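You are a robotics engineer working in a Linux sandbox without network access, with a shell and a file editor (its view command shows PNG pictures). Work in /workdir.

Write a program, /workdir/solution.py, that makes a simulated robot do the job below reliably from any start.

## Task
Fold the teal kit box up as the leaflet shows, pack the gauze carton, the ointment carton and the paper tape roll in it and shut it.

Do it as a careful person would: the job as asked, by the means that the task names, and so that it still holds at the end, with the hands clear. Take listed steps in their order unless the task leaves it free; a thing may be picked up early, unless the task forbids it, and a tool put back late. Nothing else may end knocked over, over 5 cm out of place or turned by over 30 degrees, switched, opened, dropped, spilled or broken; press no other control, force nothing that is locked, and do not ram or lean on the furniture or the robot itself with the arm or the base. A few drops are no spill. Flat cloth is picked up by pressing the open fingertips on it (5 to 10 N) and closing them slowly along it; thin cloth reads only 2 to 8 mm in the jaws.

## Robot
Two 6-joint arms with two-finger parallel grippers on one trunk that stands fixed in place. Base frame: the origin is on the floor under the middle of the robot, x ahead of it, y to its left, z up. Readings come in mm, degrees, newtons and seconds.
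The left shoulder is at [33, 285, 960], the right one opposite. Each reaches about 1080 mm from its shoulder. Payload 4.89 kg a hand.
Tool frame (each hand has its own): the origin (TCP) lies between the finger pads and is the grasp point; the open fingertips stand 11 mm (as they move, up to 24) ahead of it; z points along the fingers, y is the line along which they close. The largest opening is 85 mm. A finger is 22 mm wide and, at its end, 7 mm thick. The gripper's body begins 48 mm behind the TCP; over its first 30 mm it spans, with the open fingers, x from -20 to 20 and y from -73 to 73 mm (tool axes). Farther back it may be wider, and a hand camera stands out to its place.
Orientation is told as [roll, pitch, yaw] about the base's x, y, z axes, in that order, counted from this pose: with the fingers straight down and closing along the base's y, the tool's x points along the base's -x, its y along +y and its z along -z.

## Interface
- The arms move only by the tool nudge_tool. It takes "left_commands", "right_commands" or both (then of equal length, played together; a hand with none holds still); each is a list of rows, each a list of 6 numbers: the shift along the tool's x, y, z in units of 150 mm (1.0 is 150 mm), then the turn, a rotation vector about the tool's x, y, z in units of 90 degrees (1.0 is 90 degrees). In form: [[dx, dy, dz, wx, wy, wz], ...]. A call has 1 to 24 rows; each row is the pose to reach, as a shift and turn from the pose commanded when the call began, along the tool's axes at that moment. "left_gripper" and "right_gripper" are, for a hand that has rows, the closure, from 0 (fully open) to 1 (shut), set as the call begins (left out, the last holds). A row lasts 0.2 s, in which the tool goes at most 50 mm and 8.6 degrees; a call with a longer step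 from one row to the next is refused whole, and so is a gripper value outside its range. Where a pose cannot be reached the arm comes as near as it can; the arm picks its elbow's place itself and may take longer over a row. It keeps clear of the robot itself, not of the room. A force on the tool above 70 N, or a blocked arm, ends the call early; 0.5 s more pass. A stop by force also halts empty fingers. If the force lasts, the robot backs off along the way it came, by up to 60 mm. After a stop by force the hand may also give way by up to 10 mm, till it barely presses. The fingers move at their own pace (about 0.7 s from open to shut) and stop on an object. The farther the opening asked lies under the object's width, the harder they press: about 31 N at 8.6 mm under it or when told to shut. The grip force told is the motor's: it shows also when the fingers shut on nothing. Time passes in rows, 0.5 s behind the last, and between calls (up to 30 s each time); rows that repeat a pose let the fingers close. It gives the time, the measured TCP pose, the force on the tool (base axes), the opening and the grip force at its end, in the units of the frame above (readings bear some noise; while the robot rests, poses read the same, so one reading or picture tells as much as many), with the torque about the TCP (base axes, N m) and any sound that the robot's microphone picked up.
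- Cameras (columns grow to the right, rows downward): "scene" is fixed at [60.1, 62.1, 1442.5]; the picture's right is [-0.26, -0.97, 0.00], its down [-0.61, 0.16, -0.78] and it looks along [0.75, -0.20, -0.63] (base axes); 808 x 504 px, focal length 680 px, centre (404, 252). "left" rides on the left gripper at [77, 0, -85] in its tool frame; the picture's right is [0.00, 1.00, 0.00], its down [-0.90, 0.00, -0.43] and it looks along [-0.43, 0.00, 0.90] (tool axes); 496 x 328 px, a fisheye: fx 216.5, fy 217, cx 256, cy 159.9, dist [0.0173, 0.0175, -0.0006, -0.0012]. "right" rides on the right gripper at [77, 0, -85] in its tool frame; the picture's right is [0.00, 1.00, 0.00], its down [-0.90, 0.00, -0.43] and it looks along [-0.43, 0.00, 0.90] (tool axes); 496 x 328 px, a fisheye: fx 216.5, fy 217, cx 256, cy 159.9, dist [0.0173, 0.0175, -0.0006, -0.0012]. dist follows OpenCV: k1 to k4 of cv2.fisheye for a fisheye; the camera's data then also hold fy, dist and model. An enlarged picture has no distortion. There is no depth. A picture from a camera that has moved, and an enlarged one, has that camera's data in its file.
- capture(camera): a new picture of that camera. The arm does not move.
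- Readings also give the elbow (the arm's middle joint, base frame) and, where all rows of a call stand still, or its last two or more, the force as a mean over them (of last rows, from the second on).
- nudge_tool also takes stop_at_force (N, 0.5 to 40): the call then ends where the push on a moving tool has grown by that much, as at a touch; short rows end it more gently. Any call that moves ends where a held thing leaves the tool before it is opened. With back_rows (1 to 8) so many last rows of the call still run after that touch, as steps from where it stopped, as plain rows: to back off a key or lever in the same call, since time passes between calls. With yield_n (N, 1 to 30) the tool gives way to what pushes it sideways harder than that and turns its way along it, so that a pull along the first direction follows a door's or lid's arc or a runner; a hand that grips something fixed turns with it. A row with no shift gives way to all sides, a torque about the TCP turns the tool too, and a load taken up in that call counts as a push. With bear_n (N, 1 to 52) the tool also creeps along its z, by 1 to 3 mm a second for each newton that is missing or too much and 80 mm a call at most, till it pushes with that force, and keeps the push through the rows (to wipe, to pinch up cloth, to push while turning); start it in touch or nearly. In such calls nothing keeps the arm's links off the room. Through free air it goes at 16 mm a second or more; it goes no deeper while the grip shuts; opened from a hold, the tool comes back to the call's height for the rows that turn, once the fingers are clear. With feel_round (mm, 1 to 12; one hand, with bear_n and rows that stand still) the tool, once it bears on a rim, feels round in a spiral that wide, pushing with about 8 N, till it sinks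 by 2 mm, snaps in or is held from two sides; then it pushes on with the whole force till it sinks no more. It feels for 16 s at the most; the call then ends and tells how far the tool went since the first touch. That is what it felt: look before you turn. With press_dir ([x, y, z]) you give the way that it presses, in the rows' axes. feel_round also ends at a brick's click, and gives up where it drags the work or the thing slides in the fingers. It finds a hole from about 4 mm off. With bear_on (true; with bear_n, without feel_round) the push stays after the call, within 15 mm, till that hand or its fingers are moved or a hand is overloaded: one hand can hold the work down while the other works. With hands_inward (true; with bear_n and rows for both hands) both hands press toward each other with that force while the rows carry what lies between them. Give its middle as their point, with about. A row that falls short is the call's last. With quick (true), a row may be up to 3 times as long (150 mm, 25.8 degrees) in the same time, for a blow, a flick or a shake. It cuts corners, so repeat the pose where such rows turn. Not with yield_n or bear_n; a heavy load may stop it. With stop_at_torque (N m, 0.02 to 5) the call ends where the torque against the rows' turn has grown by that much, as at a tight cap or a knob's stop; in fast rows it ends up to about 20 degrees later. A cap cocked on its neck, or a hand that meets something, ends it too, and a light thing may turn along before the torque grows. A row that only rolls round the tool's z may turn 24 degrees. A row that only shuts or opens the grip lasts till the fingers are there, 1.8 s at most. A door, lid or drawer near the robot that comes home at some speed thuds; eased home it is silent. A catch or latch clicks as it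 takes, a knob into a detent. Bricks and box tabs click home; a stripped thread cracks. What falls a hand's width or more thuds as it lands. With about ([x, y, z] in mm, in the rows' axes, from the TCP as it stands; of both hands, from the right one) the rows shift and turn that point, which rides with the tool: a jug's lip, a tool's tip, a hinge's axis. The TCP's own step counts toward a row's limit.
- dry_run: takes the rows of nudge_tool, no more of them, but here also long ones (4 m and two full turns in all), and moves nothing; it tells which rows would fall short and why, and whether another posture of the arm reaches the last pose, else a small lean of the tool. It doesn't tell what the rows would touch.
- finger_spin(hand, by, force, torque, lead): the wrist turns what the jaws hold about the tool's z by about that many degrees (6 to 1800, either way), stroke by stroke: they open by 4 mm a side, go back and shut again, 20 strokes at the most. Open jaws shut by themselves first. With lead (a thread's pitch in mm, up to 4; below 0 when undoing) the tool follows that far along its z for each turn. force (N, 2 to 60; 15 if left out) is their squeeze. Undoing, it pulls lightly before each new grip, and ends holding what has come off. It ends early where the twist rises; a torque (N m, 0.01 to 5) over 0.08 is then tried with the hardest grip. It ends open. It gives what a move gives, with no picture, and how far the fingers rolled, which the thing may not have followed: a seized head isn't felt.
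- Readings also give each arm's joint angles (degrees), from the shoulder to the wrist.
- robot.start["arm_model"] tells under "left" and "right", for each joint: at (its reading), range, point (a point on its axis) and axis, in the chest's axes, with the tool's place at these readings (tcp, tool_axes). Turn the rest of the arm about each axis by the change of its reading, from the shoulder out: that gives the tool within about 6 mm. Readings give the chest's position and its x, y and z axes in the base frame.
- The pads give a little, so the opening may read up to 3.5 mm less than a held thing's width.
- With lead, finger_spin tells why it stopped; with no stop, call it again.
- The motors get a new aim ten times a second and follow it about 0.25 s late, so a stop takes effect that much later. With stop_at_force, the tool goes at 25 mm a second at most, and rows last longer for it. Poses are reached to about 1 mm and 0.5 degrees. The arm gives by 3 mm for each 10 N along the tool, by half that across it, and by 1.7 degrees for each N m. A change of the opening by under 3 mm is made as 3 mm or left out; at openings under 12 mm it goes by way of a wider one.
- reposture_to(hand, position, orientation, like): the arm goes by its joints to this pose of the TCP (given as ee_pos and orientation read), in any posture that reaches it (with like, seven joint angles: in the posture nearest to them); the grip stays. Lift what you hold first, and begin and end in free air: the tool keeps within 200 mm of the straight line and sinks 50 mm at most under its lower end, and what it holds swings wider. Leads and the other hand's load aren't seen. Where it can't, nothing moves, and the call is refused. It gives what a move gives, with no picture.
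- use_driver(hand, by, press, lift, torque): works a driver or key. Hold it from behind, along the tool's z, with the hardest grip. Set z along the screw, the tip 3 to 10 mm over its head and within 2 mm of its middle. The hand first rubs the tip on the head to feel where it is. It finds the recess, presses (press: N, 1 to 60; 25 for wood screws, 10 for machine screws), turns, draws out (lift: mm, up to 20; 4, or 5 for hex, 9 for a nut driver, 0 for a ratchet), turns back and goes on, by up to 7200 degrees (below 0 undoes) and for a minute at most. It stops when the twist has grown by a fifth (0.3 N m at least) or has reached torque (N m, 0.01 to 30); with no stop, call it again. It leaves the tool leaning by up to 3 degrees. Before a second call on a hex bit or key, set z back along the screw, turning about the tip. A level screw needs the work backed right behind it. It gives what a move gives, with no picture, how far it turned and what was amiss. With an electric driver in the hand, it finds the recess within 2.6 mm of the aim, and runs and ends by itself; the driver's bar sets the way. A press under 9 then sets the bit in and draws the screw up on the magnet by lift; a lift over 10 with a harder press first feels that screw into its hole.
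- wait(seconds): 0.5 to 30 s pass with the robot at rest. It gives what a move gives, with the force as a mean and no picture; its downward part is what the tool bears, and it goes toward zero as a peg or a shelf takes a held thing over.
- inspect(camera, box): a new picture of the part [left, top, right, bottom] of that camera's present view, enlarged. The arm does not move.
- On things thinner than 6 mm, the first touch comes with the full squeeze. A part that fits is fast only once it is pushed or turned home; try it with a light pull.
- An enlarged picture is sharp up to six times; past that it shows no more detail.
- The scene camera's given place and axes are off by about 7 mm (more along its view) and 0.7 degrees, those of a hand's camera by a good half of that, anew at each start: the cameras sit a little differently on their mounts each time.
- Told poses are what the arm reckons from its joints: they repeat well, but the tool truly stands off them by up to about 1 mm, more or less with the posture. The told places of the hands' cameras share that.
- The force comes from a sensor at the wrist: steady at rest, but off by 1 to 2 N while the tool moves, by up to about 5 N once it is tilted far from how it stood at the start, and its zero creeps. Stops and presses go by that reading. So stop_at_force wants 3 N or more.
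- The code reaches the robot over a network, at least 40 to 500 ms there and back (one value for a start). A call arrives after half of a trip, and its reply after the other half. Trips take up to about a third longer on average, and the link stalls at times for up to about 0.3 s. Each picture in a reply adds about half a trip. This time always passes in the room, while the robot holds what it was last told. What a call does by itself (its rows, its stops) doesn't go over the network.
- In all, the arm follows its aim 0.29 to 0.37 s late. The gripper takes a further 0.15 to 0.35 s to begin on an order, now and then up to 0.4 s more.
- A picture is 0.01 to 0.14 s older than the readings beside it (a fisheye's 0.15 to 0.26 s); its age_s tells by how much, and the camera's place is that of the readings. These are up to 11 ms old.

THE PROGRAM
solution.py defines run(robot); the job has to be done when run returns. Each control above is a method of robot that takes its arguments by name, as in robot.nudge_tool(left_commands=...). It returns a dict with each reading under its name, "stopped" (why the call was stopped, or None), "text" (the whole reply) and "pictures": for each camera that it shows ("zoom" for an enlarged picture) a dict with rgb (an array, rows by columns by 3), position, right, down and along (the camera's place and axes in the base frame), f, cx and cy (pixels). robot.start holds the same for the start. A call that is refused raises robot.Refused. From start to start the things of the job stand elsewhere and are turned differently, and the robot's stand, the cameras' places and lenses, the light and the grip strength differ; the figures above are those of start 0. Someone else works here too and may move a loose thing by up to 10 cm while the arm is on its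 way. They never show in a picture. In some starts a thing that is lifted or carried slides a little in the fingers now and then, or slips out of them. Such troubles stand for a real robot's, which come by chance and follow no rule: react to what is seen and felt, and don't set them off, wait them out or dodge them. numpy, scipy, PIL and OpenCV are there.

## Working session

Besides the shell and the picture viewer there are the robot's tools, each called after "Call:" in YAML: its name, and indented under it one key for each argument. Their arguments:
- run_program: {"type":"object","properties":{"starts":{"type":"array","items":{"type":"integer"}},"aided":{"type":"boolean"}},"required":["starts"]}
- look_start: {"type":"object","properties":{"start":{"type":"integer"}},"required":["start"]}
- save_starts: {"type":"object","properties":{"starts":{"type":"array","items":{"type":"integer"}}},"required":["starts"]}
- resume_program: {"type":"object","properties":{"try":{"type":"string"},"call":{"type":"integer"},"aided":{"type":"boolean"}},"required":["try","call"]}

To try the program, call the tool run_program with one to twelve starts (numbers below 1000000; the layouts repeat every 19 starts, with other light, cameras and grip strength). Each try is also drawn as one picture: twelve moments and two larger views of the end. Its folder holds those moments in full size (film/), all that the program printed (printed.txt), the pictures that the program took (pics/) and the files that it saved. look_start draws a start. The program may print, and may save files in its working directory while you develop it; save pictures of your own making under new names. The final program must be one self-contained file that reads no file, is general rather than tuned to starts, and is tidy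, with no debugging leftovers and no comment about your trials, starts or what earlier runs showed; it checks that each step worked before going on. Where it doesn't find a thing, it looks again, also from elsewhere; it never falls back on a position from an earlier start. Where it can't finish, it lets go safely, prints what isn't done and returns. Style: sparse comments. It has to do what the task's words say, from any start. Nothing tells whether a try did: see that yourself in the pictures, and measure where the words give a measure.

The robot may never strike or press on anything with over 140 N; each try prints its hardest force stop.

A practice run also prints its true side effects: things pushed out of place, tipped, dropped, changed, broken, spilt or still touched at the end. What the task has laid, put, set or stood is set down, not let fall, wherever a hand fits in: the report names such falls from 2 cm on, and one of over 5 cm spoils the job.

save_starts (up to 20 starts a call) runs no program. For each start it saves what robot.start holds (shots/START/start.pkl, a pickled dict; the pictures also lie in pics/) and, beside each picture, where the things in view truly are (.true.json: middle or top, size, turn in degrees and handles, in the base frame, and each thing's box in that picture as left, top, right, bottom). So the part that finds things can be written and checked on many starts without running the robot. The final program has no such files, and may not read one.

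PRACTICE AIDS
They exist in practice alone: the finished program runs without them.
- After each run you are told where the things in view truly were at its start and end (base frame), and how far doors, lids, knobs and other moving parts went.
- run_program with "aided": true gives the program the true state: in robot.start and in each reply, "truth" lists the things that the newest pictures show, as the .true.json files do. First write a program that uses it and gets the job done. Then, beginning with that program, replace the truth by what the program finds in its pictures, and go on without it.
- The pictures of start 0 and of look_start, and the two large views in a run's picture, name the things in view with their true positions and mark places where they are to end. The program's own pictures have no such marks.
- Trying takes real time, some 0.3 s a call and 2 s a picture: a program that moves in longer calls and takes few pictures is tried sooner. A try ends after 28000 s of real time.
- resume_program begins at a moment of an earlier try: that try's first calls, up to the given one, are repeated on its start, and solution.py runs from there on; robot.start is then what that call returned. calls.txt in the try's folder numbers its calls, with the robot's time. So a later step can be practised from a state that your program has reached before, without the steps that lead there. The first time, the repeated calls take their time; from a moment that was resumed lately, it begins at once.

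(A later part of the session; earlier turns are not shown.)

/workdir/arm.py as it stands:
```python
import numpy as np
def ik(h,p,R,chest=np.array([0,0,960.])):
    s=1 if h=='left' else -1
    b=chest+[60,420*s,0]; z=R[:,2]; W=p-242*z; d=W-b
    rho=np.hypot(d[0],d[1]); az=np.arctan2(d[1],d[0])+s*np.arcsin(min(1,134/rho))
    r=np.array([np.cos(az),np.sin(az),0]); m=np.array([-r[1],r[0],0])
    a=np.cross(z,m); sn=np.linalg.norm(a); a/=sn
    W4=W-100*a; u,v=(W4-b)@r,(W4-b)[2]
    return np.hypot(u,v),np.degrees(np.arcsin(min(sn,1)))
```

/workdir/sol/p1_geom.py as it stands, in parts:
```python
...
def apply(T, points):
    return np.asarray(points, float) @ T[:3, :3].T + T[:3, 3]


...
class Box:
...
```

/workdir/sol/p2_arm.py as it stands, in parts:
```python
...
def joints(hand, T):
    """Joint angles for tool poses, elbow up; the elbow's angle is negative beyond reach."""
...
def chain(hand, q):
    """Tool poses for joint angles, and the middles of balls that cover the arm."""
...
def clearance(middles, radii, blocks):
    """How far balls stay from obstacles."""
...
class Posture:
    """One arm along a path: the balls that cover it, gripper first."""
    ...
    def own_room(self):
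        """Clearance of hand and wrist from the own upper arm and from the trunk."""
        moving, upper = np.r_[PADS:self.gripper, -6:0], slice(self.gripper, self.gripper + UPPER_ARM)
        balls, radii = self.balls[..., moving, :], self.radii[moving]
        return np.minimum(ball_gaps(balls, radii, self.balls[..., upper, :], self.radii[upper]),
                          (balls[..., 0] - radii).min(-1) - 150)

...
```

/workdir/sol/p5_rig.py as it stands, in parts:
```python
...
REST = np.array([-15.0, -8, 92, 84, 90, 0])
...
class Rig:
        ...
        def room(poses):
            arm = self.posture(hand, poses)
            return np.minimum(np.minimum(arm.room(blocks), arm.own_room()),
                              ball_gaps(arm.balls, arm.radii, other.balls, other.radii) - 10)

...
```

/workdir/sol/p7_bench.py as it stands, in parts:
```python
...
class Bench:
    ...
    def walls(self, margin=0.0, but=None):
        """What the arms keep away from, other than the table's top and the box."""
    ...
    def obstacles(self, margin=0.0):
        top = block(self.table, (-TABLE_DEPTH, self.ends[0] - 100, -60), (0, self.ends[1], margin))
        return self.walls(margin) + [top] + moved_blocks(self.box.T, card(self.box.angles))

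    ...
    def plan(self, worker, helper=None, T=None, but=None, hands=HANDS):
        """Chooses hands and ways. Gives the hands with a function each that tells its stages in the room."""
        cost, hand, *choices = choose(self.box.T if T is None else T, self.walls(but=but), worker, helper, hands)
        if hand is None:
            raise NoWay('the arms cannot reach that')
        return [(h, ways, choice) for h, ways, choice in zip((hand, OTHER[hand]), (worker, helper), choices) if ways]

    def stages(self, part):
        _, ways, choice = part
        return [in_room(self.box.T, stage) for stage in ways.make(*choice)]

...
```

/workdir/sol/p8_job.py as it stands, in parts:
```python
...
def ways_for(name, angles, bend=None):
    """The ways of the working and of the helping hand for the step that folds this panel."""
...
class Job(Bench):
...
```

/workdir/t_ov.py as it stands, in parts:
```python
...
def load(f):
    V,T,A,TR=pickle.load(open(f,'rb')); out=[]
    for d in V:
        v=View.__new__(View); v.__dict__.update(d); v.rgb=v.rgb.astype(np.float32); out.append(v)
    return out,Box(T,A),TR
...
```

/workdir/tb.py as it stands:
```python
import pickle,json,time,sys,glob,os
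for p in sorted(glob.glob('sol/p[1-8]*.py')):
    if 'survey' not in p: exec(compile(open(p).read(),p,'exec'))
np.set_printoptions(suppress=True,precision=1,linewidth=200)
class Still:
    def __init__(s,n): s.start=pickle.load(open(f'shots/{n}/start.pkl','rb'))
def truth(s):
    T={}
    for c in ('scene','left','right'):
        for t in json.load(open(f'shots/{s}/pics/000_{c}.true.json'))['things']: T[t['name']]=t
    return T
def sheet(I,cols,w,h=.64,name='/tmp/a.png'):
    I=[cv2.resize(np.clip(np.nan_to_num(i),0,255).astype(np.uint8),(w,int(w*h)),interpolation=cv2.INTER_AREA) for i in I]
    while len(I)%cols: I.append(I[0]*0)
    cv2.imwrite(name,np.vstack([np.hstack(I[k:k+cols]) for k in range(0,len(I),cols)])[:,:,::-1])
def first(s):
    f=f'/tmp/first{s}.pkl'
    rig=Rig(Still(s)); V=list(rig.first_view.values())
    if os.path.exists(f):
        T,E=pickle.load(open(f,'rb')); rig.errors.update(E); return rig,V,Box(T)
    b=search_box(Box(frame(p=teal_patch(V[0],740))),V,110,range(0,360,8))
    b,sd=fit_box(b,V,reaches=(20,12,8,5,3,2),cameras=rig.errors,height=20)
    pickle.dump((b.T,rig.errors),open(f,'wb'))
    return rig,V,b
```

```bash
cd /workdir && grep -v "plan \|see " runs/036_start4/log.txt | cut -c1-200 | head -40; echo; grep -A8 roll_over runs/036_start4/log.txt | head -14 | cut -c1-160; grep "=" runs/036_start4/log.txt | head -14 | cut -c1-160; echo ======; cut -c1-170 runs/036_start12/log.txt | grep -v "see [^=]*$"
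```

```text
#33 plan_stations
room: edge [ 638.1 -288.9  740.2] -44.8 ends [-510.  481.] leaflet [-352.   15.    0.] box [-134.  -41.    0.] {'g': [-288.0, 274.0], 'o': [-78.0, 362.0], 'p': [-145.0, -287.0]}
 33 gauze box -249,248,85 err [ 0.5 -2. ] 0 z751
 33 ointm box -79,399,33 err [ 3.5 -0.3] -3 z750
 33 paper box 69,-236,-26 err [ 1.4 -0.2] 26 z749
stations fs:-36 ns:-36 ffe:-36 nfe:-36 fbe:-36 nbe:-36 front:-36 inner:-36 back:-36 fw:-234 nw:-234 flap:-234 lid:-234 d 1.0
 36 paper box 70,-238,-26 err [0.4 0.8] 26 z749
#36 shift_item paper tape roll
 42 paper box 69,-236,-26 err [ 1.4 -0.2] 26 z749
 56 paper box -86,-324,19 err [ 1. -0.] 21 z749
#56 drag
#71 drag
#83 drag
#96 drag
#109 fold far side 154
 141 see1 -45,-35,-0.2 err [0.6 0.6] 0.0 0.99/889 sd0.8 fs=85(85) ffe=-9(-8) fbe=-9(-8)
#141 fold far side 160
#160 fold near side 154
#181 fold far front ear 154
#199 fold near front ear 162
#221 fold far back ear 162
#241 fold near back ear 161
#264 drag
#279 fold front 90
#296 roll_over
  STOP 316 stopped in row 5 (left hand): the held thing left the tool; the comman
  STOP 318 stopped in row 3 (left hand): the held thing left the tool; the comman
  STOP 319 stopped in row 3 (left hand): the held thing left the tool; the comman
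  STOP 321 stopped in row 16 (left hand): the held thing left the tool; the comma
   force 361 [-1.4  2.9 32.2] [0.  0.3 0.2]
#362 drag
 390 see1 -46,-34,0.2 err [1.3 0.5] 0.4 0.85/1056 sd0.2 top=124(57) inner=81(35) nfe=66(95) ffe=49(90)
#390 roll_over
 427 see1 -45,-30,0.7 err [-25.8  25.2] -0.1 0.39/964 sd1.1 front=90(40) top=91(45) inner=97(27) nbe=57(96) ffe=74(90) fbe=58(97)
 441 see2 -46,7,0.6 err [ 1.3 -0.2] -0.2 0.84/1017 sd0.2 front=99(40) top=107(45) inner=105(27)
 TROUBLE 441 Failed the box has moved in persist roll_over approach
#444 drag
#457 roll_over
 496 see1 -45,6,0.5 err [0.9 0.4] -0.3 0.75/928 sd0.2 front=72(40) top=67(45) inner=81(28)
 TROUBLE 496 Failed the box has moved in persist roll_over approach

#296 roll_over
   plan l[0,0] r[0,42,3,240,0,30]
 306 see -46,-34,1.2 err [ 0.4 -0.3] 0.4 0.92/476 sd0.2
  STOP 316 stopped in row 5 (left hand): the held thing left the tool; the comman
  STOP 318 stopped in row 3 (left hand): the held thing left the tool; the comman
  STOP 319 stopped in row 3 (left hand): the held thing left the tool; the comman
  STOP 321 stopped in row 16 (left hand): the held thing left the tool; the comma
   plan l[0,-70,51,0,0,0]
 328 see -48,-33,1.0 err [2.2 0.7] 0.3 0.81/515 sd0.2 front=90(52) top=83(57) inner=97(35)
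--
#390 roll_over
   plan l[0,0] r[0,42,3,240,0,30]
 397 see -45,-34,0.3 err [1.  0.2] 0.6 0.78/625 sd0.2 top=125(57) inner=81(35) nfe=66(95) ffe=49(90)
   plan l[0,-70,51,0,0,0]
 127 see -45,-35,-0.2 err [0.9 1.1] 0.0 0.88/490 sd11.1 fs=119(85) ffe=-23(-8) fbe=-30(-8)
 141 see1 -45,-35,-0.2 err [0.6 0.6] 0.0 0.99/889 sd0.8 fs=85(85) ffe=-9(-8) fbe=-9(-8)
 160 see -45,-35,-0.2 err [1.1 0.6] 0.0 0.97/566 sd0.8 fs=92(91) ffe=-30(-29) fbe=-29(-29)
 181 see -46,-34,0.3 err [1.2 0.9] 0.5 0.94/616 sd0.9 ns=87(88) nfe=-17(-16) nbe=-16(-16)
 199 see -45,-33,1.2 err [0.7 0.1] 0.5 0.94/566 sd0.6 ffe=91(90)
 221 see -45,-32,1.4 err [ 1.4 -0.1] -0.4 0.87/454 sd0.7 nfe=96(95)
 241 see -45,-32,1.5 err [1.4 0.6] -0.3 0.85/533 sd0.9 fbe=97(98)
 264 see -46,-33,1.5 err [1.  0.4] -0.2 0.95/471 sd1.1 nbe=98(97)
 296 see -47,-33,1.1 err [ 1.1 -0.3] 0.3 0.88/561 sd0.2 front=44(44)
 328 see -48,-33,1.0 err [2.2 0.7] 0.3 0.81/515 sd0.2 front=90(52) top=83(57) inner=97(35)
 337 see -48,-31,1.0 err [1.7 1.2] 0.3 0.82/582 sd0.2 front=90(50) top=83(57) inner=97(35) nfe=90(95)
 347 see -48,-30,0.9 err [1.7 0.4] 0.2 0.81/460 sd0.2 front=90(50) top=83(57) inner=97(35) nfe=90(95)
 356 see -48,-28,1.0 err [1.9 0.9] 0.2 0.81/522 sd0.2 front=90(50) top=83(57) inner=97(35) nfe=90(95)
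 367 see -48,-26,1.0 err [2.1 0.8] 0.2 0.69/491 sd0.2 front=91(49) top=83(57) inner=97(35) nfe=90(95)
======
   plan l[0,0,3,0,0,0]
#32 plan_stations
room: edge [681.4  96.  739.6] 0.0 ends [-491.  494.] leaflet [-352.   15.    0.] box [-156.  -41.    0.] {'g': [-287.0, 383.0], 'o': [-144.0, 326.0], 'p': [-323.0, -288.
 32 gauze box -293,335,22 err [-3.3  2.7] 1 z751
 32 ointm box -139,340,-75 err [0.3 0.7] 1 z750
 32 paper box -52,-293,-66 err [ 0.2 -0.2] 30 z749
stations fs:-61 ns:-61 ffe:-61 nfe:-61 fbe:-61 nbe:-61 front:-61 inner:-61 back:-127 fw:-127 nw:-127 flap:-127 lid:-127 d 1.0
#32 drag
   plan l[0,-40,3,0,0,0] r[0,232,3,180,30,0]
#45 drag
   plan r[0,-40,3,60,0,0] l[0,232,3,0,0,0]
#59 drag
   plan r[0,-40,3,0,0,0] l[0,232,3,0,0,0]
#71 drag
   plan r[0,-40,3,0,0,0] l[0,232,3,0,0,0]
#84 fold far side 154
   plan l[0,27,-30] r[90,10]
 103 see -39,-60,1.1 err [-0.9 -0.7] 0.1 0.75/470 sd11.6 fs=126(84) ffe=-26(-1) fbe=-28(-1)
 TROUBLE 104 NoWay no free way for the left hand in fold locate better_pictures travel
 107 see -39,-60,1.1 err [-0.5 -0.6] 0.1 0.80/789 sd0.2 ffe=-26(-1) fbe=-26(-1)
#107 drag
   plan r[0,-40,3,0,0,0] l[0,232,3,0,0,0]
 113 see -39,-60,1.1 err [-0.2 -0.9] 0.1 0.76/416 sd0.2 ffe=-26(-1) fbe=-26(-1)
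 121 see -44,-60,0.3 err [-0.4 -0.4] 0.3 0.76/411 sd0.2 ffe=-26(-1) fbe=-26(-1)
#121 fold far side 154
   plan l[0,35,-30] r[0,0,3,90,15,0]
 126 see -43,-61,0.3 err [-1.2 -0.8] 0.4 0.73/490 sd0.2 ffe=-26(-1) fbe=-26(-1)
 140 see -43,-60,0.4 err [-1. -0.] 0.5 0.96/451 sd1.2 fs=88(88) ffe=-16(-15) fbe=-15(-15)
#140 fold near side 155
   plan r[180,45,0] l[0,0,3,330,-15,-15]
 159 see -44,-59,0.6 err [-0.8  0.2] -0.3 0.95/565 sd1.3 ns=88(88) nfe=-15(-17) nbe=-17(-17)
#159 fold far front ear 154
   plan l[180,0,0] r[10,20,3,210,15,15]
 180 see -44,-58,1.4 err [-1.  -0.5] 0.5 0.89/513 sd0.5 ffe=90(90)
#180 fold near front ear 163
   plan r[0,0,0] l[-10,20,3,180,0,30]
 201 see -44,-57,0.8 err [-0.6  0.1] -0.2 0.94/437 sd0.6 nfe=98(97)
#201 fold far back ear 160
   plan l[30,0,0] r[10,-20,3,120,15,-15]
 221 see -45,-57,0.8 err [-0.4 -0.5] -0.1 0.91/392 sd15.0 fbe=93(94)
 TROUBLE 222 NoWay no free way for the left hand in fold locate better_pictures travel
#225 fold near back ear 160
   plan r[330,0,0] l[-10,-20,3,60,-15,-15]
 244 see -44,-57,0.9 err [-0.2 -0.6] -0.0 0.95/442 sd1.0 nbe=95(96)
#244 fold front 90
   plan r[180,60,-12] l[10,-5,3,30,0,0]
 262 see -44,-55,1.2 err [-0.5  0.3] 0.2 0.90/643 sd0.2 front=43(42)
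#262 roll_over
   plan r[0,0] l[0,42,3,300,0,30]
  STOP 277 stopped in row 6 (right hand): the held thing left the tool; the comma
   plan l[0,-70,51,0,0,0]
 287 see -45,-54,0.9 err [0.7 0.6] -0.1 0.94/613 sd0.2 top=83(78)
   289 heard: click, click
#290 carry
   plan l[0,0]
#302 fold back 90
   plan r[180,60,0] l[10,5,3,30,0,0]
 320 see -46,-128,-1.2 err [-0.2 -0.3] -0.1 0.88/579 sd0.2 back=36(36)
#320 lay_lid_flat
   plan l[0,0,0] r[0,-10,3,120,0,-15]
 337 see -47,-127,-1.2 err [-0.   0.5] -0.2 0.92/356 sd1.8 back=4(4) lid=-1(-1)
#337 fold far wing 166
   plan l[0,27,-30] r[90,0]
  STOP 345 stopped in row 10 (left hand): the arm was blocked (forearm on somethi
 TROUBLE 345 Failed stopped in row 10 (left hand): the arm was blocked (forearm on somethi in persist crease fold move
#350 fold far wing 166
   plan l[0,27,-30] r[90,0]
  STOP 356 stopped in row 10 (left hand): the arm was blocked (forearm on somethi
 TROUBLE 356 Failed stopped in row 10 (left hand): the arm was blocked (forearm on somethi in persist crease fold move
#361 fold far wing 166
   plan l[0,27,-30] r[90,0]
  STOP 366 stopped in row 10 (left hand): the arm was blocked (forearm on somethi
 TROUBLE 366 Failed stopped in row 10 (left hand): the arm was blocked (forearm on somethi in persist crease fold move
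#371 fold far wing 166
   plan l[0,27,-30] r[90,0]
  STOP 378 stopped in row 10 (left hand): the arm was blocked (forearm on somethi
 TROUBLE 378 Failed stopped in row 10 (left hand): the arm was blocked (forearm on somethi in persist crease fold move
#383 fold far wing 166
   plan l[0,27,-30] r[90,0]
  STOP 389 stopped in row 10 (left hand): the arm was blocked (forearm on somethi
 TROUBLE 389 Failed stopped in row 10 (left hand): the arm was blocked (forearm on somethi in persist crease fold move
#394 fold far wing 166
   plan l[0,27,-30] r[90,0]
  STOP 400 stopped in row 11 (left hand): the arm was blocked (forearm on somethi
 TROUBLE 400 Failed stopped in row 11 (left hand): the arm was blocked (forearm on somethi in persist crease fold move
#405 let_go
# 407 end {'front': 89, 'top': 84, 'inner': 95, 'back': 7, 'lid': 0, 'flap': 1, 'ns': 89, 'nfe': 90, 'nbe': 96, 'nw': 0, 'fs': 89, 'ffe': 90, 'fbe': 94, 'fw': 0}
```

```bash
cd /workdir && ls runs/036_start12/film; python - <<'E'
import cv2,glob,numpy as np
f=sorted(glob.glob('runs/036_start12/film/*.png'))
I=[cv2.resize(cv2.imread(x),(808,504)) for x in (f[0],f[-3],f[-2],f[-1])]
cv2.imwrite('/tmp/a.png',np.vstack([np.hstack(I[:2]),np.hstack(I[2:])]))
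E
python - <<'E'
import json
for t in json.load(open('/workdir/shots/12/pics/000_scene.true.json'))['things']:
    if 'teal' not in t['name']: print(t)
E
```

```text
00_0s.png
01_29s.png
02_70s.png
03_122s.png
04_158s.png
05_200s.png
06_281s.png
07_359s.png
08_446s.png
09_563s.png
10_779s.png
11_908s.png
{'name': 'gauze carton', 'centre': [1068.0, 381.0, 751.0], 'size': [58.0, 55.0, 22.0], 'yaw': -3.0, 'tilt': 0, 'foot_top_z': [740.0, 762.0], 'box': [464, 205, 490, 231]}
{'name': 'ointment carton', 'centre': [1007.0, 240.0, 750.0], 'size': [92.0, 28.0, 21.0], 'yaw': -10.0, 'tilt': 0, 'foot_top_z': [740.0, 761.0], 'box': [509, 255, 523, 269]}
{'name': 'paper tape roll', 'centre': [393.0, 419.0, 749.0], 'size': [44.0, 44.0, 19.0], 'yaw': -30.0, 'tilt': 0, 'foot_top_z': [740.0, 759.0], 'box': [240, 369, 267, 395]}
{'name': 'leaflet', 'centre': [690.0, 539.0, 873.0], 'size': [420.0, 193.0, 265.0], 'yaw': 0.0, 'tilt': 0, 'foot_top_z': [740.0, 1005.0], 'box': [204, 120, 416, 351]}
```

View /tmp/a.png

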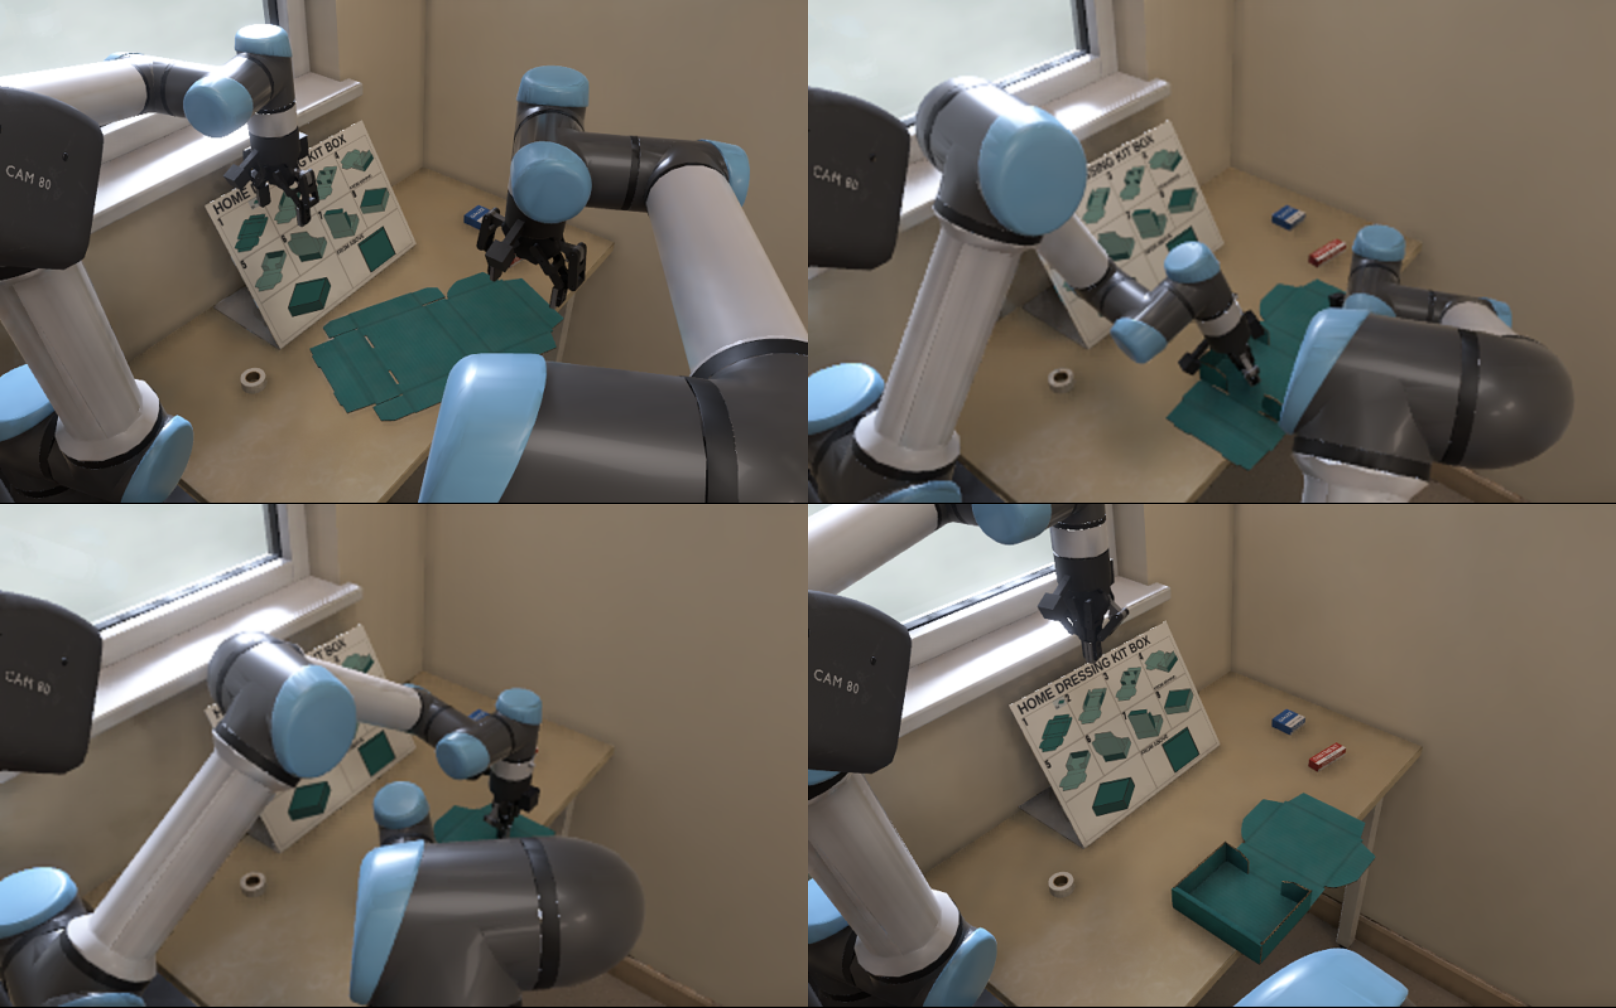

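```bash
cd /workdir && cat >> tb.py <<'E'
def restored(run,call=None):
    f=glob.glob(f'runs/{run}*/states.pkl')[0]; S=pickle.load(open(f,'rb')); d=S[call or max(S)]; s=int(f.split('start')[1].split('/')[0].split('_')[0])%19
    j=Job(Still(s)); j.box=Box(np.array(d['T']),d['angles']); j.table=np.array(d['table']); j.ends=d['ends']; j.leaflet=np.array(d['leaflet'])
    j.items={k:None if v is None else np.array(v) for k,v in d['items'].items()}; j.rig.opening.update(d['opening']); j.rig.target={h:np.array(v) for h,v in d['target'].items()}; j.rig.aim=dict(j.rig.target)
    j.stations={k:np.array(T) for k,T in d['stations'].items()}; j.coming=[np.array(T) for T in d['coming']]; j.locked=bool(d['locked']); return j
E
cat > /tmp/t.py <<'E'
exec(open('tb.py').read())
for call,name in ((337,'far wing'),(84,'far side')):
    j=restored('036_start12',call); print(j.leaflet.round(2))
    p=j.plan(*ways_for(name,j.box.angles))[0]; print(p[0],p[2])
    for st in j.stages(p)[:4]:
        for P in st[:4]:
            a=Posture(p[0],P,0); W=j.walls()[:4]
            R=np.array([[clearance(a.balls[k:k+1],a.radii[k:k+1],[b]) for k in range(len(a.radii))] for b in W]); k=R[3].argmin()
            print(P[:3,3],R.min(1),k-a.gripper,apply(np.linalg.inv(j.leaflet),a.balls[k]),joints(p[0],P))
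        print()
E
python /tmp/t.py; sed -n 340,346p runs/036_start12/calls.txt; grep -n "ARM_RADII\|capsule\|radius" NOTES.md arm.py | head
```

```text
[[ -0.    1.    0.  696.2]
 [  0.6   0.   -0.8 448. ]
 [  0.8   0.    0.6 739.6]
 [  0.    0.    0.    1. ]]
left (0, 27, -30)
[749.3 304.1 854.6] [ 75.3   5.3 401.4  34.8] 16 [ 253.5 -182.1   83.8] [-11.7  33.8 110.4 171.5  60.3 -88.2]

[749.3 304.1 768.6] [ 75.3  27.5 401.4 -14.5] 16 [ 183.1 -182.1   34.5] [-11.7  44.4 110.1 182.   60.3 -88.2]

[748.6 266.1 768.6] [105.5  56.3 402.2   8.7] 16 [ 163.4 -172.8   57.7] [ -7.9  45.  109.5 183.8  62.2 -84.3]

[748.5 261.  776.4] [109.7  56.2 402.3  16.3] 16 [ 167.1 -171.5   65.3] [ -7.4  44.1 109.5 183.1  62.4 -83.8]
[748.4 256.5 781.5] [113.3  56.8 402.4  22.1] 16 [ 168.9 -170.4   71.1] [ -6.9  43.5 109.5 182.7  62.6 -83.3]
[748.3 251.  785.7] [123.5  62.7 402.6  34.5] 16 [ 168.9 -167.4   83.5] [ -5.7  42.7 109.3 182.   65.1 -83.3]
[748.1 244.  789. ] [138.4  73.9 402.8  51. ] 16 [ 166.6 -163.2  100. ] [ -3.8  42.  109.  181.2  68.8 -83.3]

[[ -0.    1.    0.  696.2]
 [  0.6   0.   -0.8 448. ]
 [  0.8   0.    0.6 739.6]
 [  0.    0.    0.    1. ]]
left (0, 27, -30)
[610.1 322.8 854.6] [ 72.1   2.1 500.   75.6] -2 [ 109.7 -129.7  102.6] [-18.   21.2 134.1 179.7  57.9 -94. ]

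[610.1 322.8 765.9] [ 72.1  21.3 500.   24.8] -2 [  37.1 -129.7   51.8] [-18.   37.2 133.9 195.5  57.9 -94. ]

[609.8 284.8 765.9] [ 98.4  47.1 500.   55.9] -2 [  15.3 -130.1   82.9] [-12.9  38.1 133.3 198.5  60.1 -88.6]

[609.8 280.  776.3] [101.8  48.  500.   65.8] -2 [  21.  -130.1   92.8] [-12.2  36.3 133.4 197.2  60.4 -87.9]
[609.8 273.5 784.5] [106.5  48.  500.   75.9] -2 [  24.  -130.1  102.9] [-11.4  35.  133.4 196.3  60.9 -87. ]
[609.7 267.7 789.9] [110.6  49.6 500.   78.5] 16 [ 179.  -319.6   74.8] [-10.6  34.1 133.3 195.7  61.2 -86.2]
[609.7 260.4 794.3] [121.9  57.4 500.   82.7] 16 [ 178.5 -314.4   88.2] [ -8.5  33.  132.9 195.   64.4 -85.5]

340 802.4 s nudge_tool
341 802.6 s inspect
342 802.9 s inspect
343 803.1 s capture
344 806.4 s nudge_tool
345 809.8 s nudge_tool
346 812.1 s nudge_tool
```

```bash
cd /workdir && cat > /tmp/t.py <<'E'
exec(open('tb.py').read())
for run in ('036_start2','036_start7','036_start9'):
    j=restored(run); rig=j.rig; print(run,j.ends,apply(np.linalg.inv(j.table),j.leaflet[:3,3]),j.table[:3,3])
    for m in (40,0):
      for nm,P in (('now',rig.target['left']),('rest',chain('left',REST)[0])):
        a=Posture('left',P,0); print(m,nm,P[:3,3],joints('left',P),np.array([a.room([b]) for b in j.obstacles(m)[:8]]),round(a.own_room()), [int(np.argmin([clearance(a.balls[k:k+1],a.radii[k:k+1],[b]) for k in range(len(a.radii))])-a.gripper) for b in j.obstacles(m)[:2]])
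E
python /tmp/t.py; cat runs/036_start{2,7,9}/log.txt
```

```text
036_start2 [-472.9878, 503.98764] [-366.8  -12.8    0. ] [664.  194.3 739.1]
40 now [ 404.7  477.3 1078.2] [-32.  -23.4 117.8  94.5  89.9 -32. ] [113.7  95.1 500.  197.5 500.  500.  257.2  -9.2] 111 [16, -10]
40 rest [ 510.7  402.  1179.8] [-15.  -8.  92.  84.  90.  -0.] [144.3 138.8 500.  317.1 500.  500.  260.   -9.2] 204 [16, 1]
0 now [ 404.7  477.3 1078.2] [-32.  -23.4 117.8  94.5  89.9 -32. ] [153.7 136.9 500.  237.2 500.  500.  257.2  27.9] 111 [16, -10]
0 rest [ 510.7  402.  1179.8] [-15.  -8.  92.  84.  90.  -0.] [184.3 179.  500.  331.4 500.  500.  260.   27.9] 204 [16, 1]
036_start7 [-482.1693, 515.71961] [-353.2   43.5    0. ] [ 576.3 -302.6  738.9]
40 now [ 655.9  -63.9 1027.3] [ 27.   28.   79.4 127.6  83.6  88.1] [130.5  75.9 500.  213.1 500.  460.3 308.4 221.9] 270 [16, 16]
40 rest [ 510.7  402.  1179.8] [-15.  -8.  92.  84.  90.  -0.] [-13.   -3.1 500.  387.6 500.  500.  437.6 181.1] 204 [-1, -32]
0 now [ 655.9  -63.9 1027.3] [ 27.   28.   79.4 127.6  83.6  88.1] [170.5 131.  500.  253.1 500.  460.3 308.4 232.6] 270 [16, 16]
0 rest [ 510.7  402.  1179.8] [-15.  -8.  92.  84.  90.  -0.] [ 27.   41.7 500.  407.9 500.  500.  437.6 211.8] 204 [-1, -26]
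036_start9 [-509.29275, 478.13841] [-352.2   -8.9    0. ] [ 563.4 -358.7  735.6]
40 now [ 607.8 -155.9 1024. ] [ 35.7  31.8  74.1 126.9  86.6  96.3] [162.3 104.  500.  246.  484.9 500.  292.5 224. ] 263 [16, 16]
40 rest [ 510.7  402.  1179.8] [-15.  -8.  92.  84.  90.  -0.] [-60.9   0.2 500.  359.5 500.  500.  500.  185.9] 204 [-1, -32]
0 now [ 607.8 -155.9 1024. ] [ 35.7  31.8  74.1 126.9  86.6  96.3] [202.3 157.5 500.  284.2 484.9 500.  292.5 237.1] 263 [16, 16]
0 rest [ 510.7  402.  1179.8] [-15.  -8.  92.  84.  90.  -0.] [-20.9  40.2 500.  375.7 500.  500.  500.  216.5] 204 [-1, -32]
#3 let_go
# 4 end {'front': 0, 'top': 0, 'inner': 0, 'ns': 0, 'nfe': 0, 'nbe': 0, 'fs': 0, 'ffe': 0}
#14 let_go
# 15 end {'front': 0, 'top': 0, 'inner': 0, 'back': 0, 'lid': 0, 'ns': 0, 'nfe': 0, 'nbe': 0, 'nw': 0, 'fs': 0, 'ffe': 0, 'fbe': 0, 'fw': 0}
#13 let_go
# 13 end {'front': 0, 'top': 0, 'inner': 0, 'back': 0, 'lid': 0, 'ns': 0, 'nfe': 0, 'nbe': 0, 'nw': 0, 'fs': 0, 'ffe': 0, 'fbe': 0, 'fw': 0}
```

```bash
cd /workdir && ls && wc -l sol/*.py
```

```text
arm.py
dev.py
ed.py
exp
geo.py
kin.py
lib0.py
mk.py
mont.py
pics
runs
shots
sol
sol_bak035
solution.py
start0
t_fit.py
t_it.py
t_ov.py
t_plan.py
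t_res.py
t_st.py
t_sv.py
t_why.py
tb.py
    99 sol/d_hooks.py
   189 sol/p1_geom.py
   119 sol/p2_arm.py
   247 sol/p3_view.py
   160 sol/p4_room.py
   226 sol/p5_rig.py
   385 sol/p6_ways.py
   219 sol/p7_bench.py
   483 sol/p8_job.py
  2127 total
```

```bash
cd /workdir && cat sol/p1_geom.py sol/p2_arm.py
```

```text
"""Folds the kit box up from its blank, packs it and shuts it.

Card can only be lifted from below, so the blank is worked with one side over the table's front edge.
Box axes: x toward that edge, y toward the lid, z up from the table; they are left-handed where the
blank lies the other way round. Lengths are in mm, angles in degrees, poses are 4 x 4 matrices.
"""
import itertools
import re

import cv2
import numpy as np
from scipy.spatial.transform import Rotation

X, Y, Z = np.eye(3)
DOWN = np.diag([-1.0, 1.0, -1.0])
HANDS = ('left', 'right')
OTHER = {'left': 'right', 'right': 'left'}


class Failed(Exception):
    """A step could not be done."""


class NoWay(Failed):
    """No motion was found; nothing has moved."""


# ---------------------------------------------------------------- geometry

def rot(vector):
    return cv2.Rodrigues(np.radians(np.asarray(vector, float)))[0]


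def rotvec(R):
    return np.degrees(Rotation.from_matrix(R).as_rotvec())


def frame(R=np.eye(3), p=(0, 0, 0)):
    T = np.eye(4)
    T[:3, :3], T[:3, 3] = R, p
    return T


def apply(T, points):
    return np.asarray(points, float) @ T[:3, :3].T + T[:3, 3]


def shifted(T, by):
    return frame(T[:3, :3], T[:3, 3] + by)


def heading(v):
    return np.degrees(np.arctan2(v[1], v[0]))


def wrap(angle, period=360):
    return (angle + period / 2) % period - period / 2


def unit(v):
    return v / np.maximum(np.linalg.norm(v, axis=-1, keepdims=True), 1e-9)


def grid(*axes):
    return np.array(list(itertools.product(*axes)), float)


def span(first, last, step):
    return np.linspace(first, last, max(2, int(np.ceil(abs(last - first) / step)) + 1))


def blend(A, B, t):
    R = A[:3, :3] @ rot(t * rotvec(A[:3, :3].T @ B[:3, :3]))
    return frame(R, A[:3, 3] + t * (B[:3, 3] - A[:3, 3]))


def gap(A, B):
    """Distance and angle between two poses."""
    cos = (np.trace(A[:3, :3].T @ B[:3, :3]) - 1) / 2
    return np.linalg.norm(A[:3, 3] - B[:3, 3]), np.degrees(np.arccos(np.clip(cos, -1, 1)))


def block(T, low, high):
    """An obstacle: the pose of its middle and its half sizes."""
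    low, high = np.asarray(low, float), np.asarray(high, float)
    return T @ frame(p=(low + high) / 2), (high - low) / 2


# ---------------------------------------------------------------- the box

SKIN = 1.4  # half the card's thickness


def strip(y0, y1, x0, x1=None):
    x1 = x1 or x0
    return [(-x0, y0), (x0, y0), (x1, y1), (-x1, y1)]


def lay_out():
    """Panel name: (parent, outline in the flat blank, whose first edge is the crease)."""
    panels = {
        'base': (None, strip(-74, 74, 91.5)),
        'front': ('base', strip(-74, -122, 91.5)),
        'top': ('front', strip(-122, -129, 88)),
        'inner': ('top', strip(-129, -174, 88, 86)),
        'back': ('base', strip(74, 122, 91.5)),
        'lid': ('back', strip(122, 260, 87.2)),
        'flap': ('lid', strip(260, 300, 82, 71)),
    }
    for side, sign in (('near', 1), ('far', -1)):
        for name, parent, outline in (
                ('side', 'base', [(91.5, -70.7), (91.5, 70.7), (139.5, 70.7), (139.5, -70.7)]),
                ('front ear', side + ' side', [(94, -70.7), (137.5, -70.7), (137.5, -110), (128, -130), (94, -130)]),
                ('back ear', side + ' side', [(95, 70.7), (137.6, 70.7), (137.6, 106), (128, 126), (95, 126)]),
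                ('wing', 'lid', [(87.2, 254), (87.2, 128.5), (96, 131.5), (104, 138), (115, 151), (127, 171),
                                 (127, 237.5)])):
            panels[f'{side} {name}'] = (parent, [(sign * x, y) for x, y in outline])
    return panels


class Panel:
    def __init__(self, parent, outline):
        self.parent = parent
        self.corners = np.c_[np.array(outline, float), np.zeros(len(outline))]
        self.ends = np.roll(self.corners, -1, axis=0)
        normals = np.cross(unit(self.ends - self.corners), Z)
        self.normals = normals * np.sign(np.sum(normals * (self.corners - self.corners.mean(0)), 1))[:, None]
        self.limits = np.sum(self.normals * self.corners, 1)
        self.out = -self.normals[0]
        self.axis = np.cross(self.out, Z)
        self.length = np.ptp(self.corners @ self.out)
        self.low, self.high = self.corners.min(0) - SKIN * Z, self.corners.max(0) + SKIN * Z

    def holds(self, points, rim=0.0):
        return (points @ self.normals.T - self.limits).max(-1) < rim

    def bent(self, angle):
        R = rot(angle * self.axis)
        return frame(R, self.corners[0] - R @ self.corners[0])


PANELS = {name: Panel(*data) for name, data in lay_out().items()}
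NAMES = list(PANELS)


def family(name):
    """A panel and all that hang on it."""
    return [name] + [n for child in NAMES if PANELS[child].parent == name for n in family(child)]


def panel_frame(name, angles):
    """From flat coordinates to box axes."""
    panel = PANELS[name]
    return panel_frame(panel.parent, angles) @ panel.bent(angles.get(name, 0.0)) if panel.parent else frame(p=SKIN * Z)


def card(angles, names=NAMES):
    """Panels as obstacles, in box axes."""
    return [block(panel_frame(n, angles), PANELS[n].low, PANELS[n].high) for n in names]


def moved_blocks(T, blocks):
    return [(T @ pose, half) for pose, half in blocks]


class Box:
    def __init__(self, T, angles=None):
        self.T = T
        self.angles = dict.fromkeys(NAMES[1:], 0.0) | (angles or {})
        self.frames = {name: T @ panel_frame(name, self.angles) for name in NAMES}

    def moved(self, shift=(0, 0, 0), yaw=0.0, angles=None):
        return Box(frame(rot(yaw * Z) @ self.T[:3, :3], self.T[:3, 3] + shift), self.angles | (angles or {}))

    def mirrored(self):
        """The same box with its x reversed, so that near and far change names."""
        swap = {'near': 'far', 'far': 'near'}
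        return Box(self.T @ np.diag([-1, 1, 1, 1]),
                   {' '.join(swap.get(word, word) for word in name.split()): a for name, a in self.angles.items()})

    def corners(self, names=NAMES):
        return np.vstack([apply(self.frames[n], PANELS[n].corners) for n in names])


def in_room(T, poses):
    """Tool poses given in the axes T, which may be mirrored, as poses in the room."""
    return T @ np.asarray(poses) @ np.diag([1, np.sign(np.linalg.det(T)), 1, 1])


# ---------------------------------------------------------------- the arms

ARM_BASE = np.array([60.0, 420.0, 960.0])
MIRROR = {'left': np.array([1.0, 1, 1]), 'right': np.array([1.0, -1, 1])}
UPPER, FORE, OFFSET, LINK, TOOL = 425.0, 392.0, 134.0, 100.0, 242.0
JOINT_LOW = np.array([-100.0, -90, 5, -60, 15, -172])
JOINT_HIGH = np.array([100.0, 108, 160, 268, 165, 172])
WIDEST = 85.0


def dot(a, b):
    return np.einsum('...i,...i', a, b)


def joints(hand, T):
    """Joint angles for tool poses, elbow up; the elbow's angle is negative beyond reach."""
    x, z = T[..., :3, 0] * MIRROR[hand], T[..., :3, 2] * MIRROR[hand]
    wrist = T[..., :3, 3] * MIRROR[hand] - TOOL * z - ARM_BASE
    pan = np.arctan2(wrist[..., 1], wrist[..., 0]) + np.arcsin(
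        OFFSET / np.maximum(OFFSET, np.hypot(wrist[..., 0], wrist[..., 1])))
    out = np.stack([np.cos(pan), np.sin(pan), 0 * pan], -1)
    across = np.cross(Z, out)
    link = unit(np.cross(z, across))
    tip = wrist - LINK * link
    r, h = dot(tip, out), tip[..., 2]
    cos = (r * r + h * h - UPPER ** 2 - FORE ** 2) / (2 * UPPER * FORE)
    elbow = np.arccos(np.clip(cos, -1, 1))
    shoulder = np.arctan2(r, h) - np.arctan2(FORE * np.sin(elbow), UPPER + FORE * np.cos(elbow))
    pitch = np.arctan2(-link[..., 2], dot(link, out))
    return np.degrees(np.stack([
        -pan, shoulder, elbow - np.maximum(cos - 1, 0), shoulder + elbow - pitch,
        np.arccos(np.clip(-dot(z, across), -1, 1)), np.arctan2(dot(x, np.cross(z, link)), -dot(x, link))], -1))


ARM_RADII = np.array([78.0] * 2 + [66.0] * 2 + [52.0] * 4 + [64.0] * 3 + [46.0] * 5 + [46.0] * 8)
UPPER_ARM = 11  # this many of the arm's balls reach from its base to its elbow


def chain(hand, q):
    """Tool poses for joint angles, and the middles of balls that cover the arm."""
    pan, shoulder, elbow, bend, tilt, spin = np.moveaxis(np.radians(q)[..., None], -2, 0)
    out = np.cos(pan) * X - np.sin(pan) * Y
    across = np.cross(Z, out)
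    upper = UPPER * (np.sin(shoulder) * out + np.cos(shoulder) * Z)
    fore = FORE * (np.sin(shoulder + elbow) * out + np.cos(shoulder + elbow) * Z)
    link = np.cos(shoulder + elbow - bend) * out - np.sin(shoulder + elbow - bend) * Z
    z = -across * np.cos(tilt) - np.cross(link, across) * np.sin(tilt)
    x = np.cross(z, link) * np.sin(spin) - link * np.cos(spin)
    end = upper + fore
    wrist = end - OFFSET * across + LINK * link
    balls = ([0 * out + h * Z for h in (-120, 0)] + [-d * across for d in (70, 145)]
             + [t * upper - 138 * across for t in (0.2, 0.4, 0.6, 0.8)] + [upper - d * across for d in (140, 70, 0)]
             + [upper + t * fore - 7 * across for t in (0.2, 0.36, 0.52, 0.68, 0.84)]
             + [end - d * across for d in (-10, 55)] + [wrist - d * link for d in (115, 55)]
             + [wrist + d * z for d in (-15, 25, 65, 105)])
    x, z = x * MIRROR[hand], z * MIRROR[hand]
    T = np.zeros(x.shape[:-1] + (4, 4))
    T[..., :3, :] = np.stack([x, np.cross(z, x), z, (wrist + ARM_BASE) * MIRROR[hand] + TOOL * z], -1)
    T[..., 3, 3] = 1
    return T, (np.stack(balls, -2) + ARM_BASE) * MIRROR[hand]


def tip_lead(opening):
    """How far the fingertips stand ahead of the TCP."""
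    return 24 - 13 * (opening / WIDEST) ** 2


PADS = 12  # this many of the gripper's balls cover the finger pads


def gripper_balls(opening):
    g, t = opening / 2, tip_lead(opening)
    pads = [(x, s * (g + y), t - z, r) for s in (-1, 1) for x in (-6, 6)
            for y, z, r in ((3, 5, 5), (3.5, 17, 5.5), (7, 31, 6.5))]
    links = [(x, s * y, z, 11) for s in (-1, 1) for x in (-9, 9)
             for y, z in ((g + 14, t - 50), (0.6 * g + 38, -46), (0.3 * g + 52, -64), (0.2 * g + 38, -82))]
    body = [(0, 0, -62 + (opening < 20) * 20, 20), (0, 0, -105, 42), (77, 0, -89, 24), (-50, 0, -105, 27)]
    return np.array(pads + links + body, float)


def carried(poses, balls):
    """The middles of balls that ride with the tool."""
    return np.einsum('...ij,kj->...ki', poses[..., :3, :3], balls[:, :3]) + poses[..., None, :3, 3]


def clearance(middles, radii, blocks):
    """How far balls stay from obstacles."""
    least = np.full(middles.shape[:-2], 500.0)
    for T, half in blocks:
        out = np.abs((middles - T[:3, 3]) @ T[:3, :3]) - half
        beyond = np.maximum(out, 0)
        least = np.minimum(least, (np.sqrt(dot(beyond, beyond)) + np.minimum(out.max(-1), 0) - radii).min(-1))
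    return least


def ball_gaps(a, ra, b, rb):
    square = dot(a, a)[..., :, None] + dot(b, b)[..., None, :] - 2 * a @ np.swapaxes(b, -1, -2)
    return (np.sqrt(np.maximum(square, 0)) - ra[:, None] - rb).min((-1, -2))


class Posture:
    """One arm along a path: the balls that cover it, gripper first."""

    def __init__(self, hand, poses, opening, load=()):
        grip = np.array([*gripper_balls(opening), *load])
        self.balls = np.concatenate([carried(poses, grip), chain(hand, joints(hand, poses))[1]], -2)
        self.radii = np.r_[grip[:, 3], ARM_RADII]
        self.gripper = len(grip)

    def own_room(self):
        """Clearance of hand and wrist from the own upper arm and from the trunk."""
        moving, upper = np.r_[PADS:self.gripper, -6:0], slice(self.gripper, self.gripper + UPPER_ARM)
        balls, radii = self.balls[..., moving, :], self.radii[moving]
        return np.minimum(ball_gaps(balls, radii, self.balls[..., upper, :], self.radii[upper]),
                          (balls[..., 0] - radii).min(-1) - 150)

    def room(self, blocks, first=0):
        """Clearance from obstacles, of the balls from the given one on."""
        return clearance(self.balls[..., first:, :], self.radii[first:], blocks)
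```

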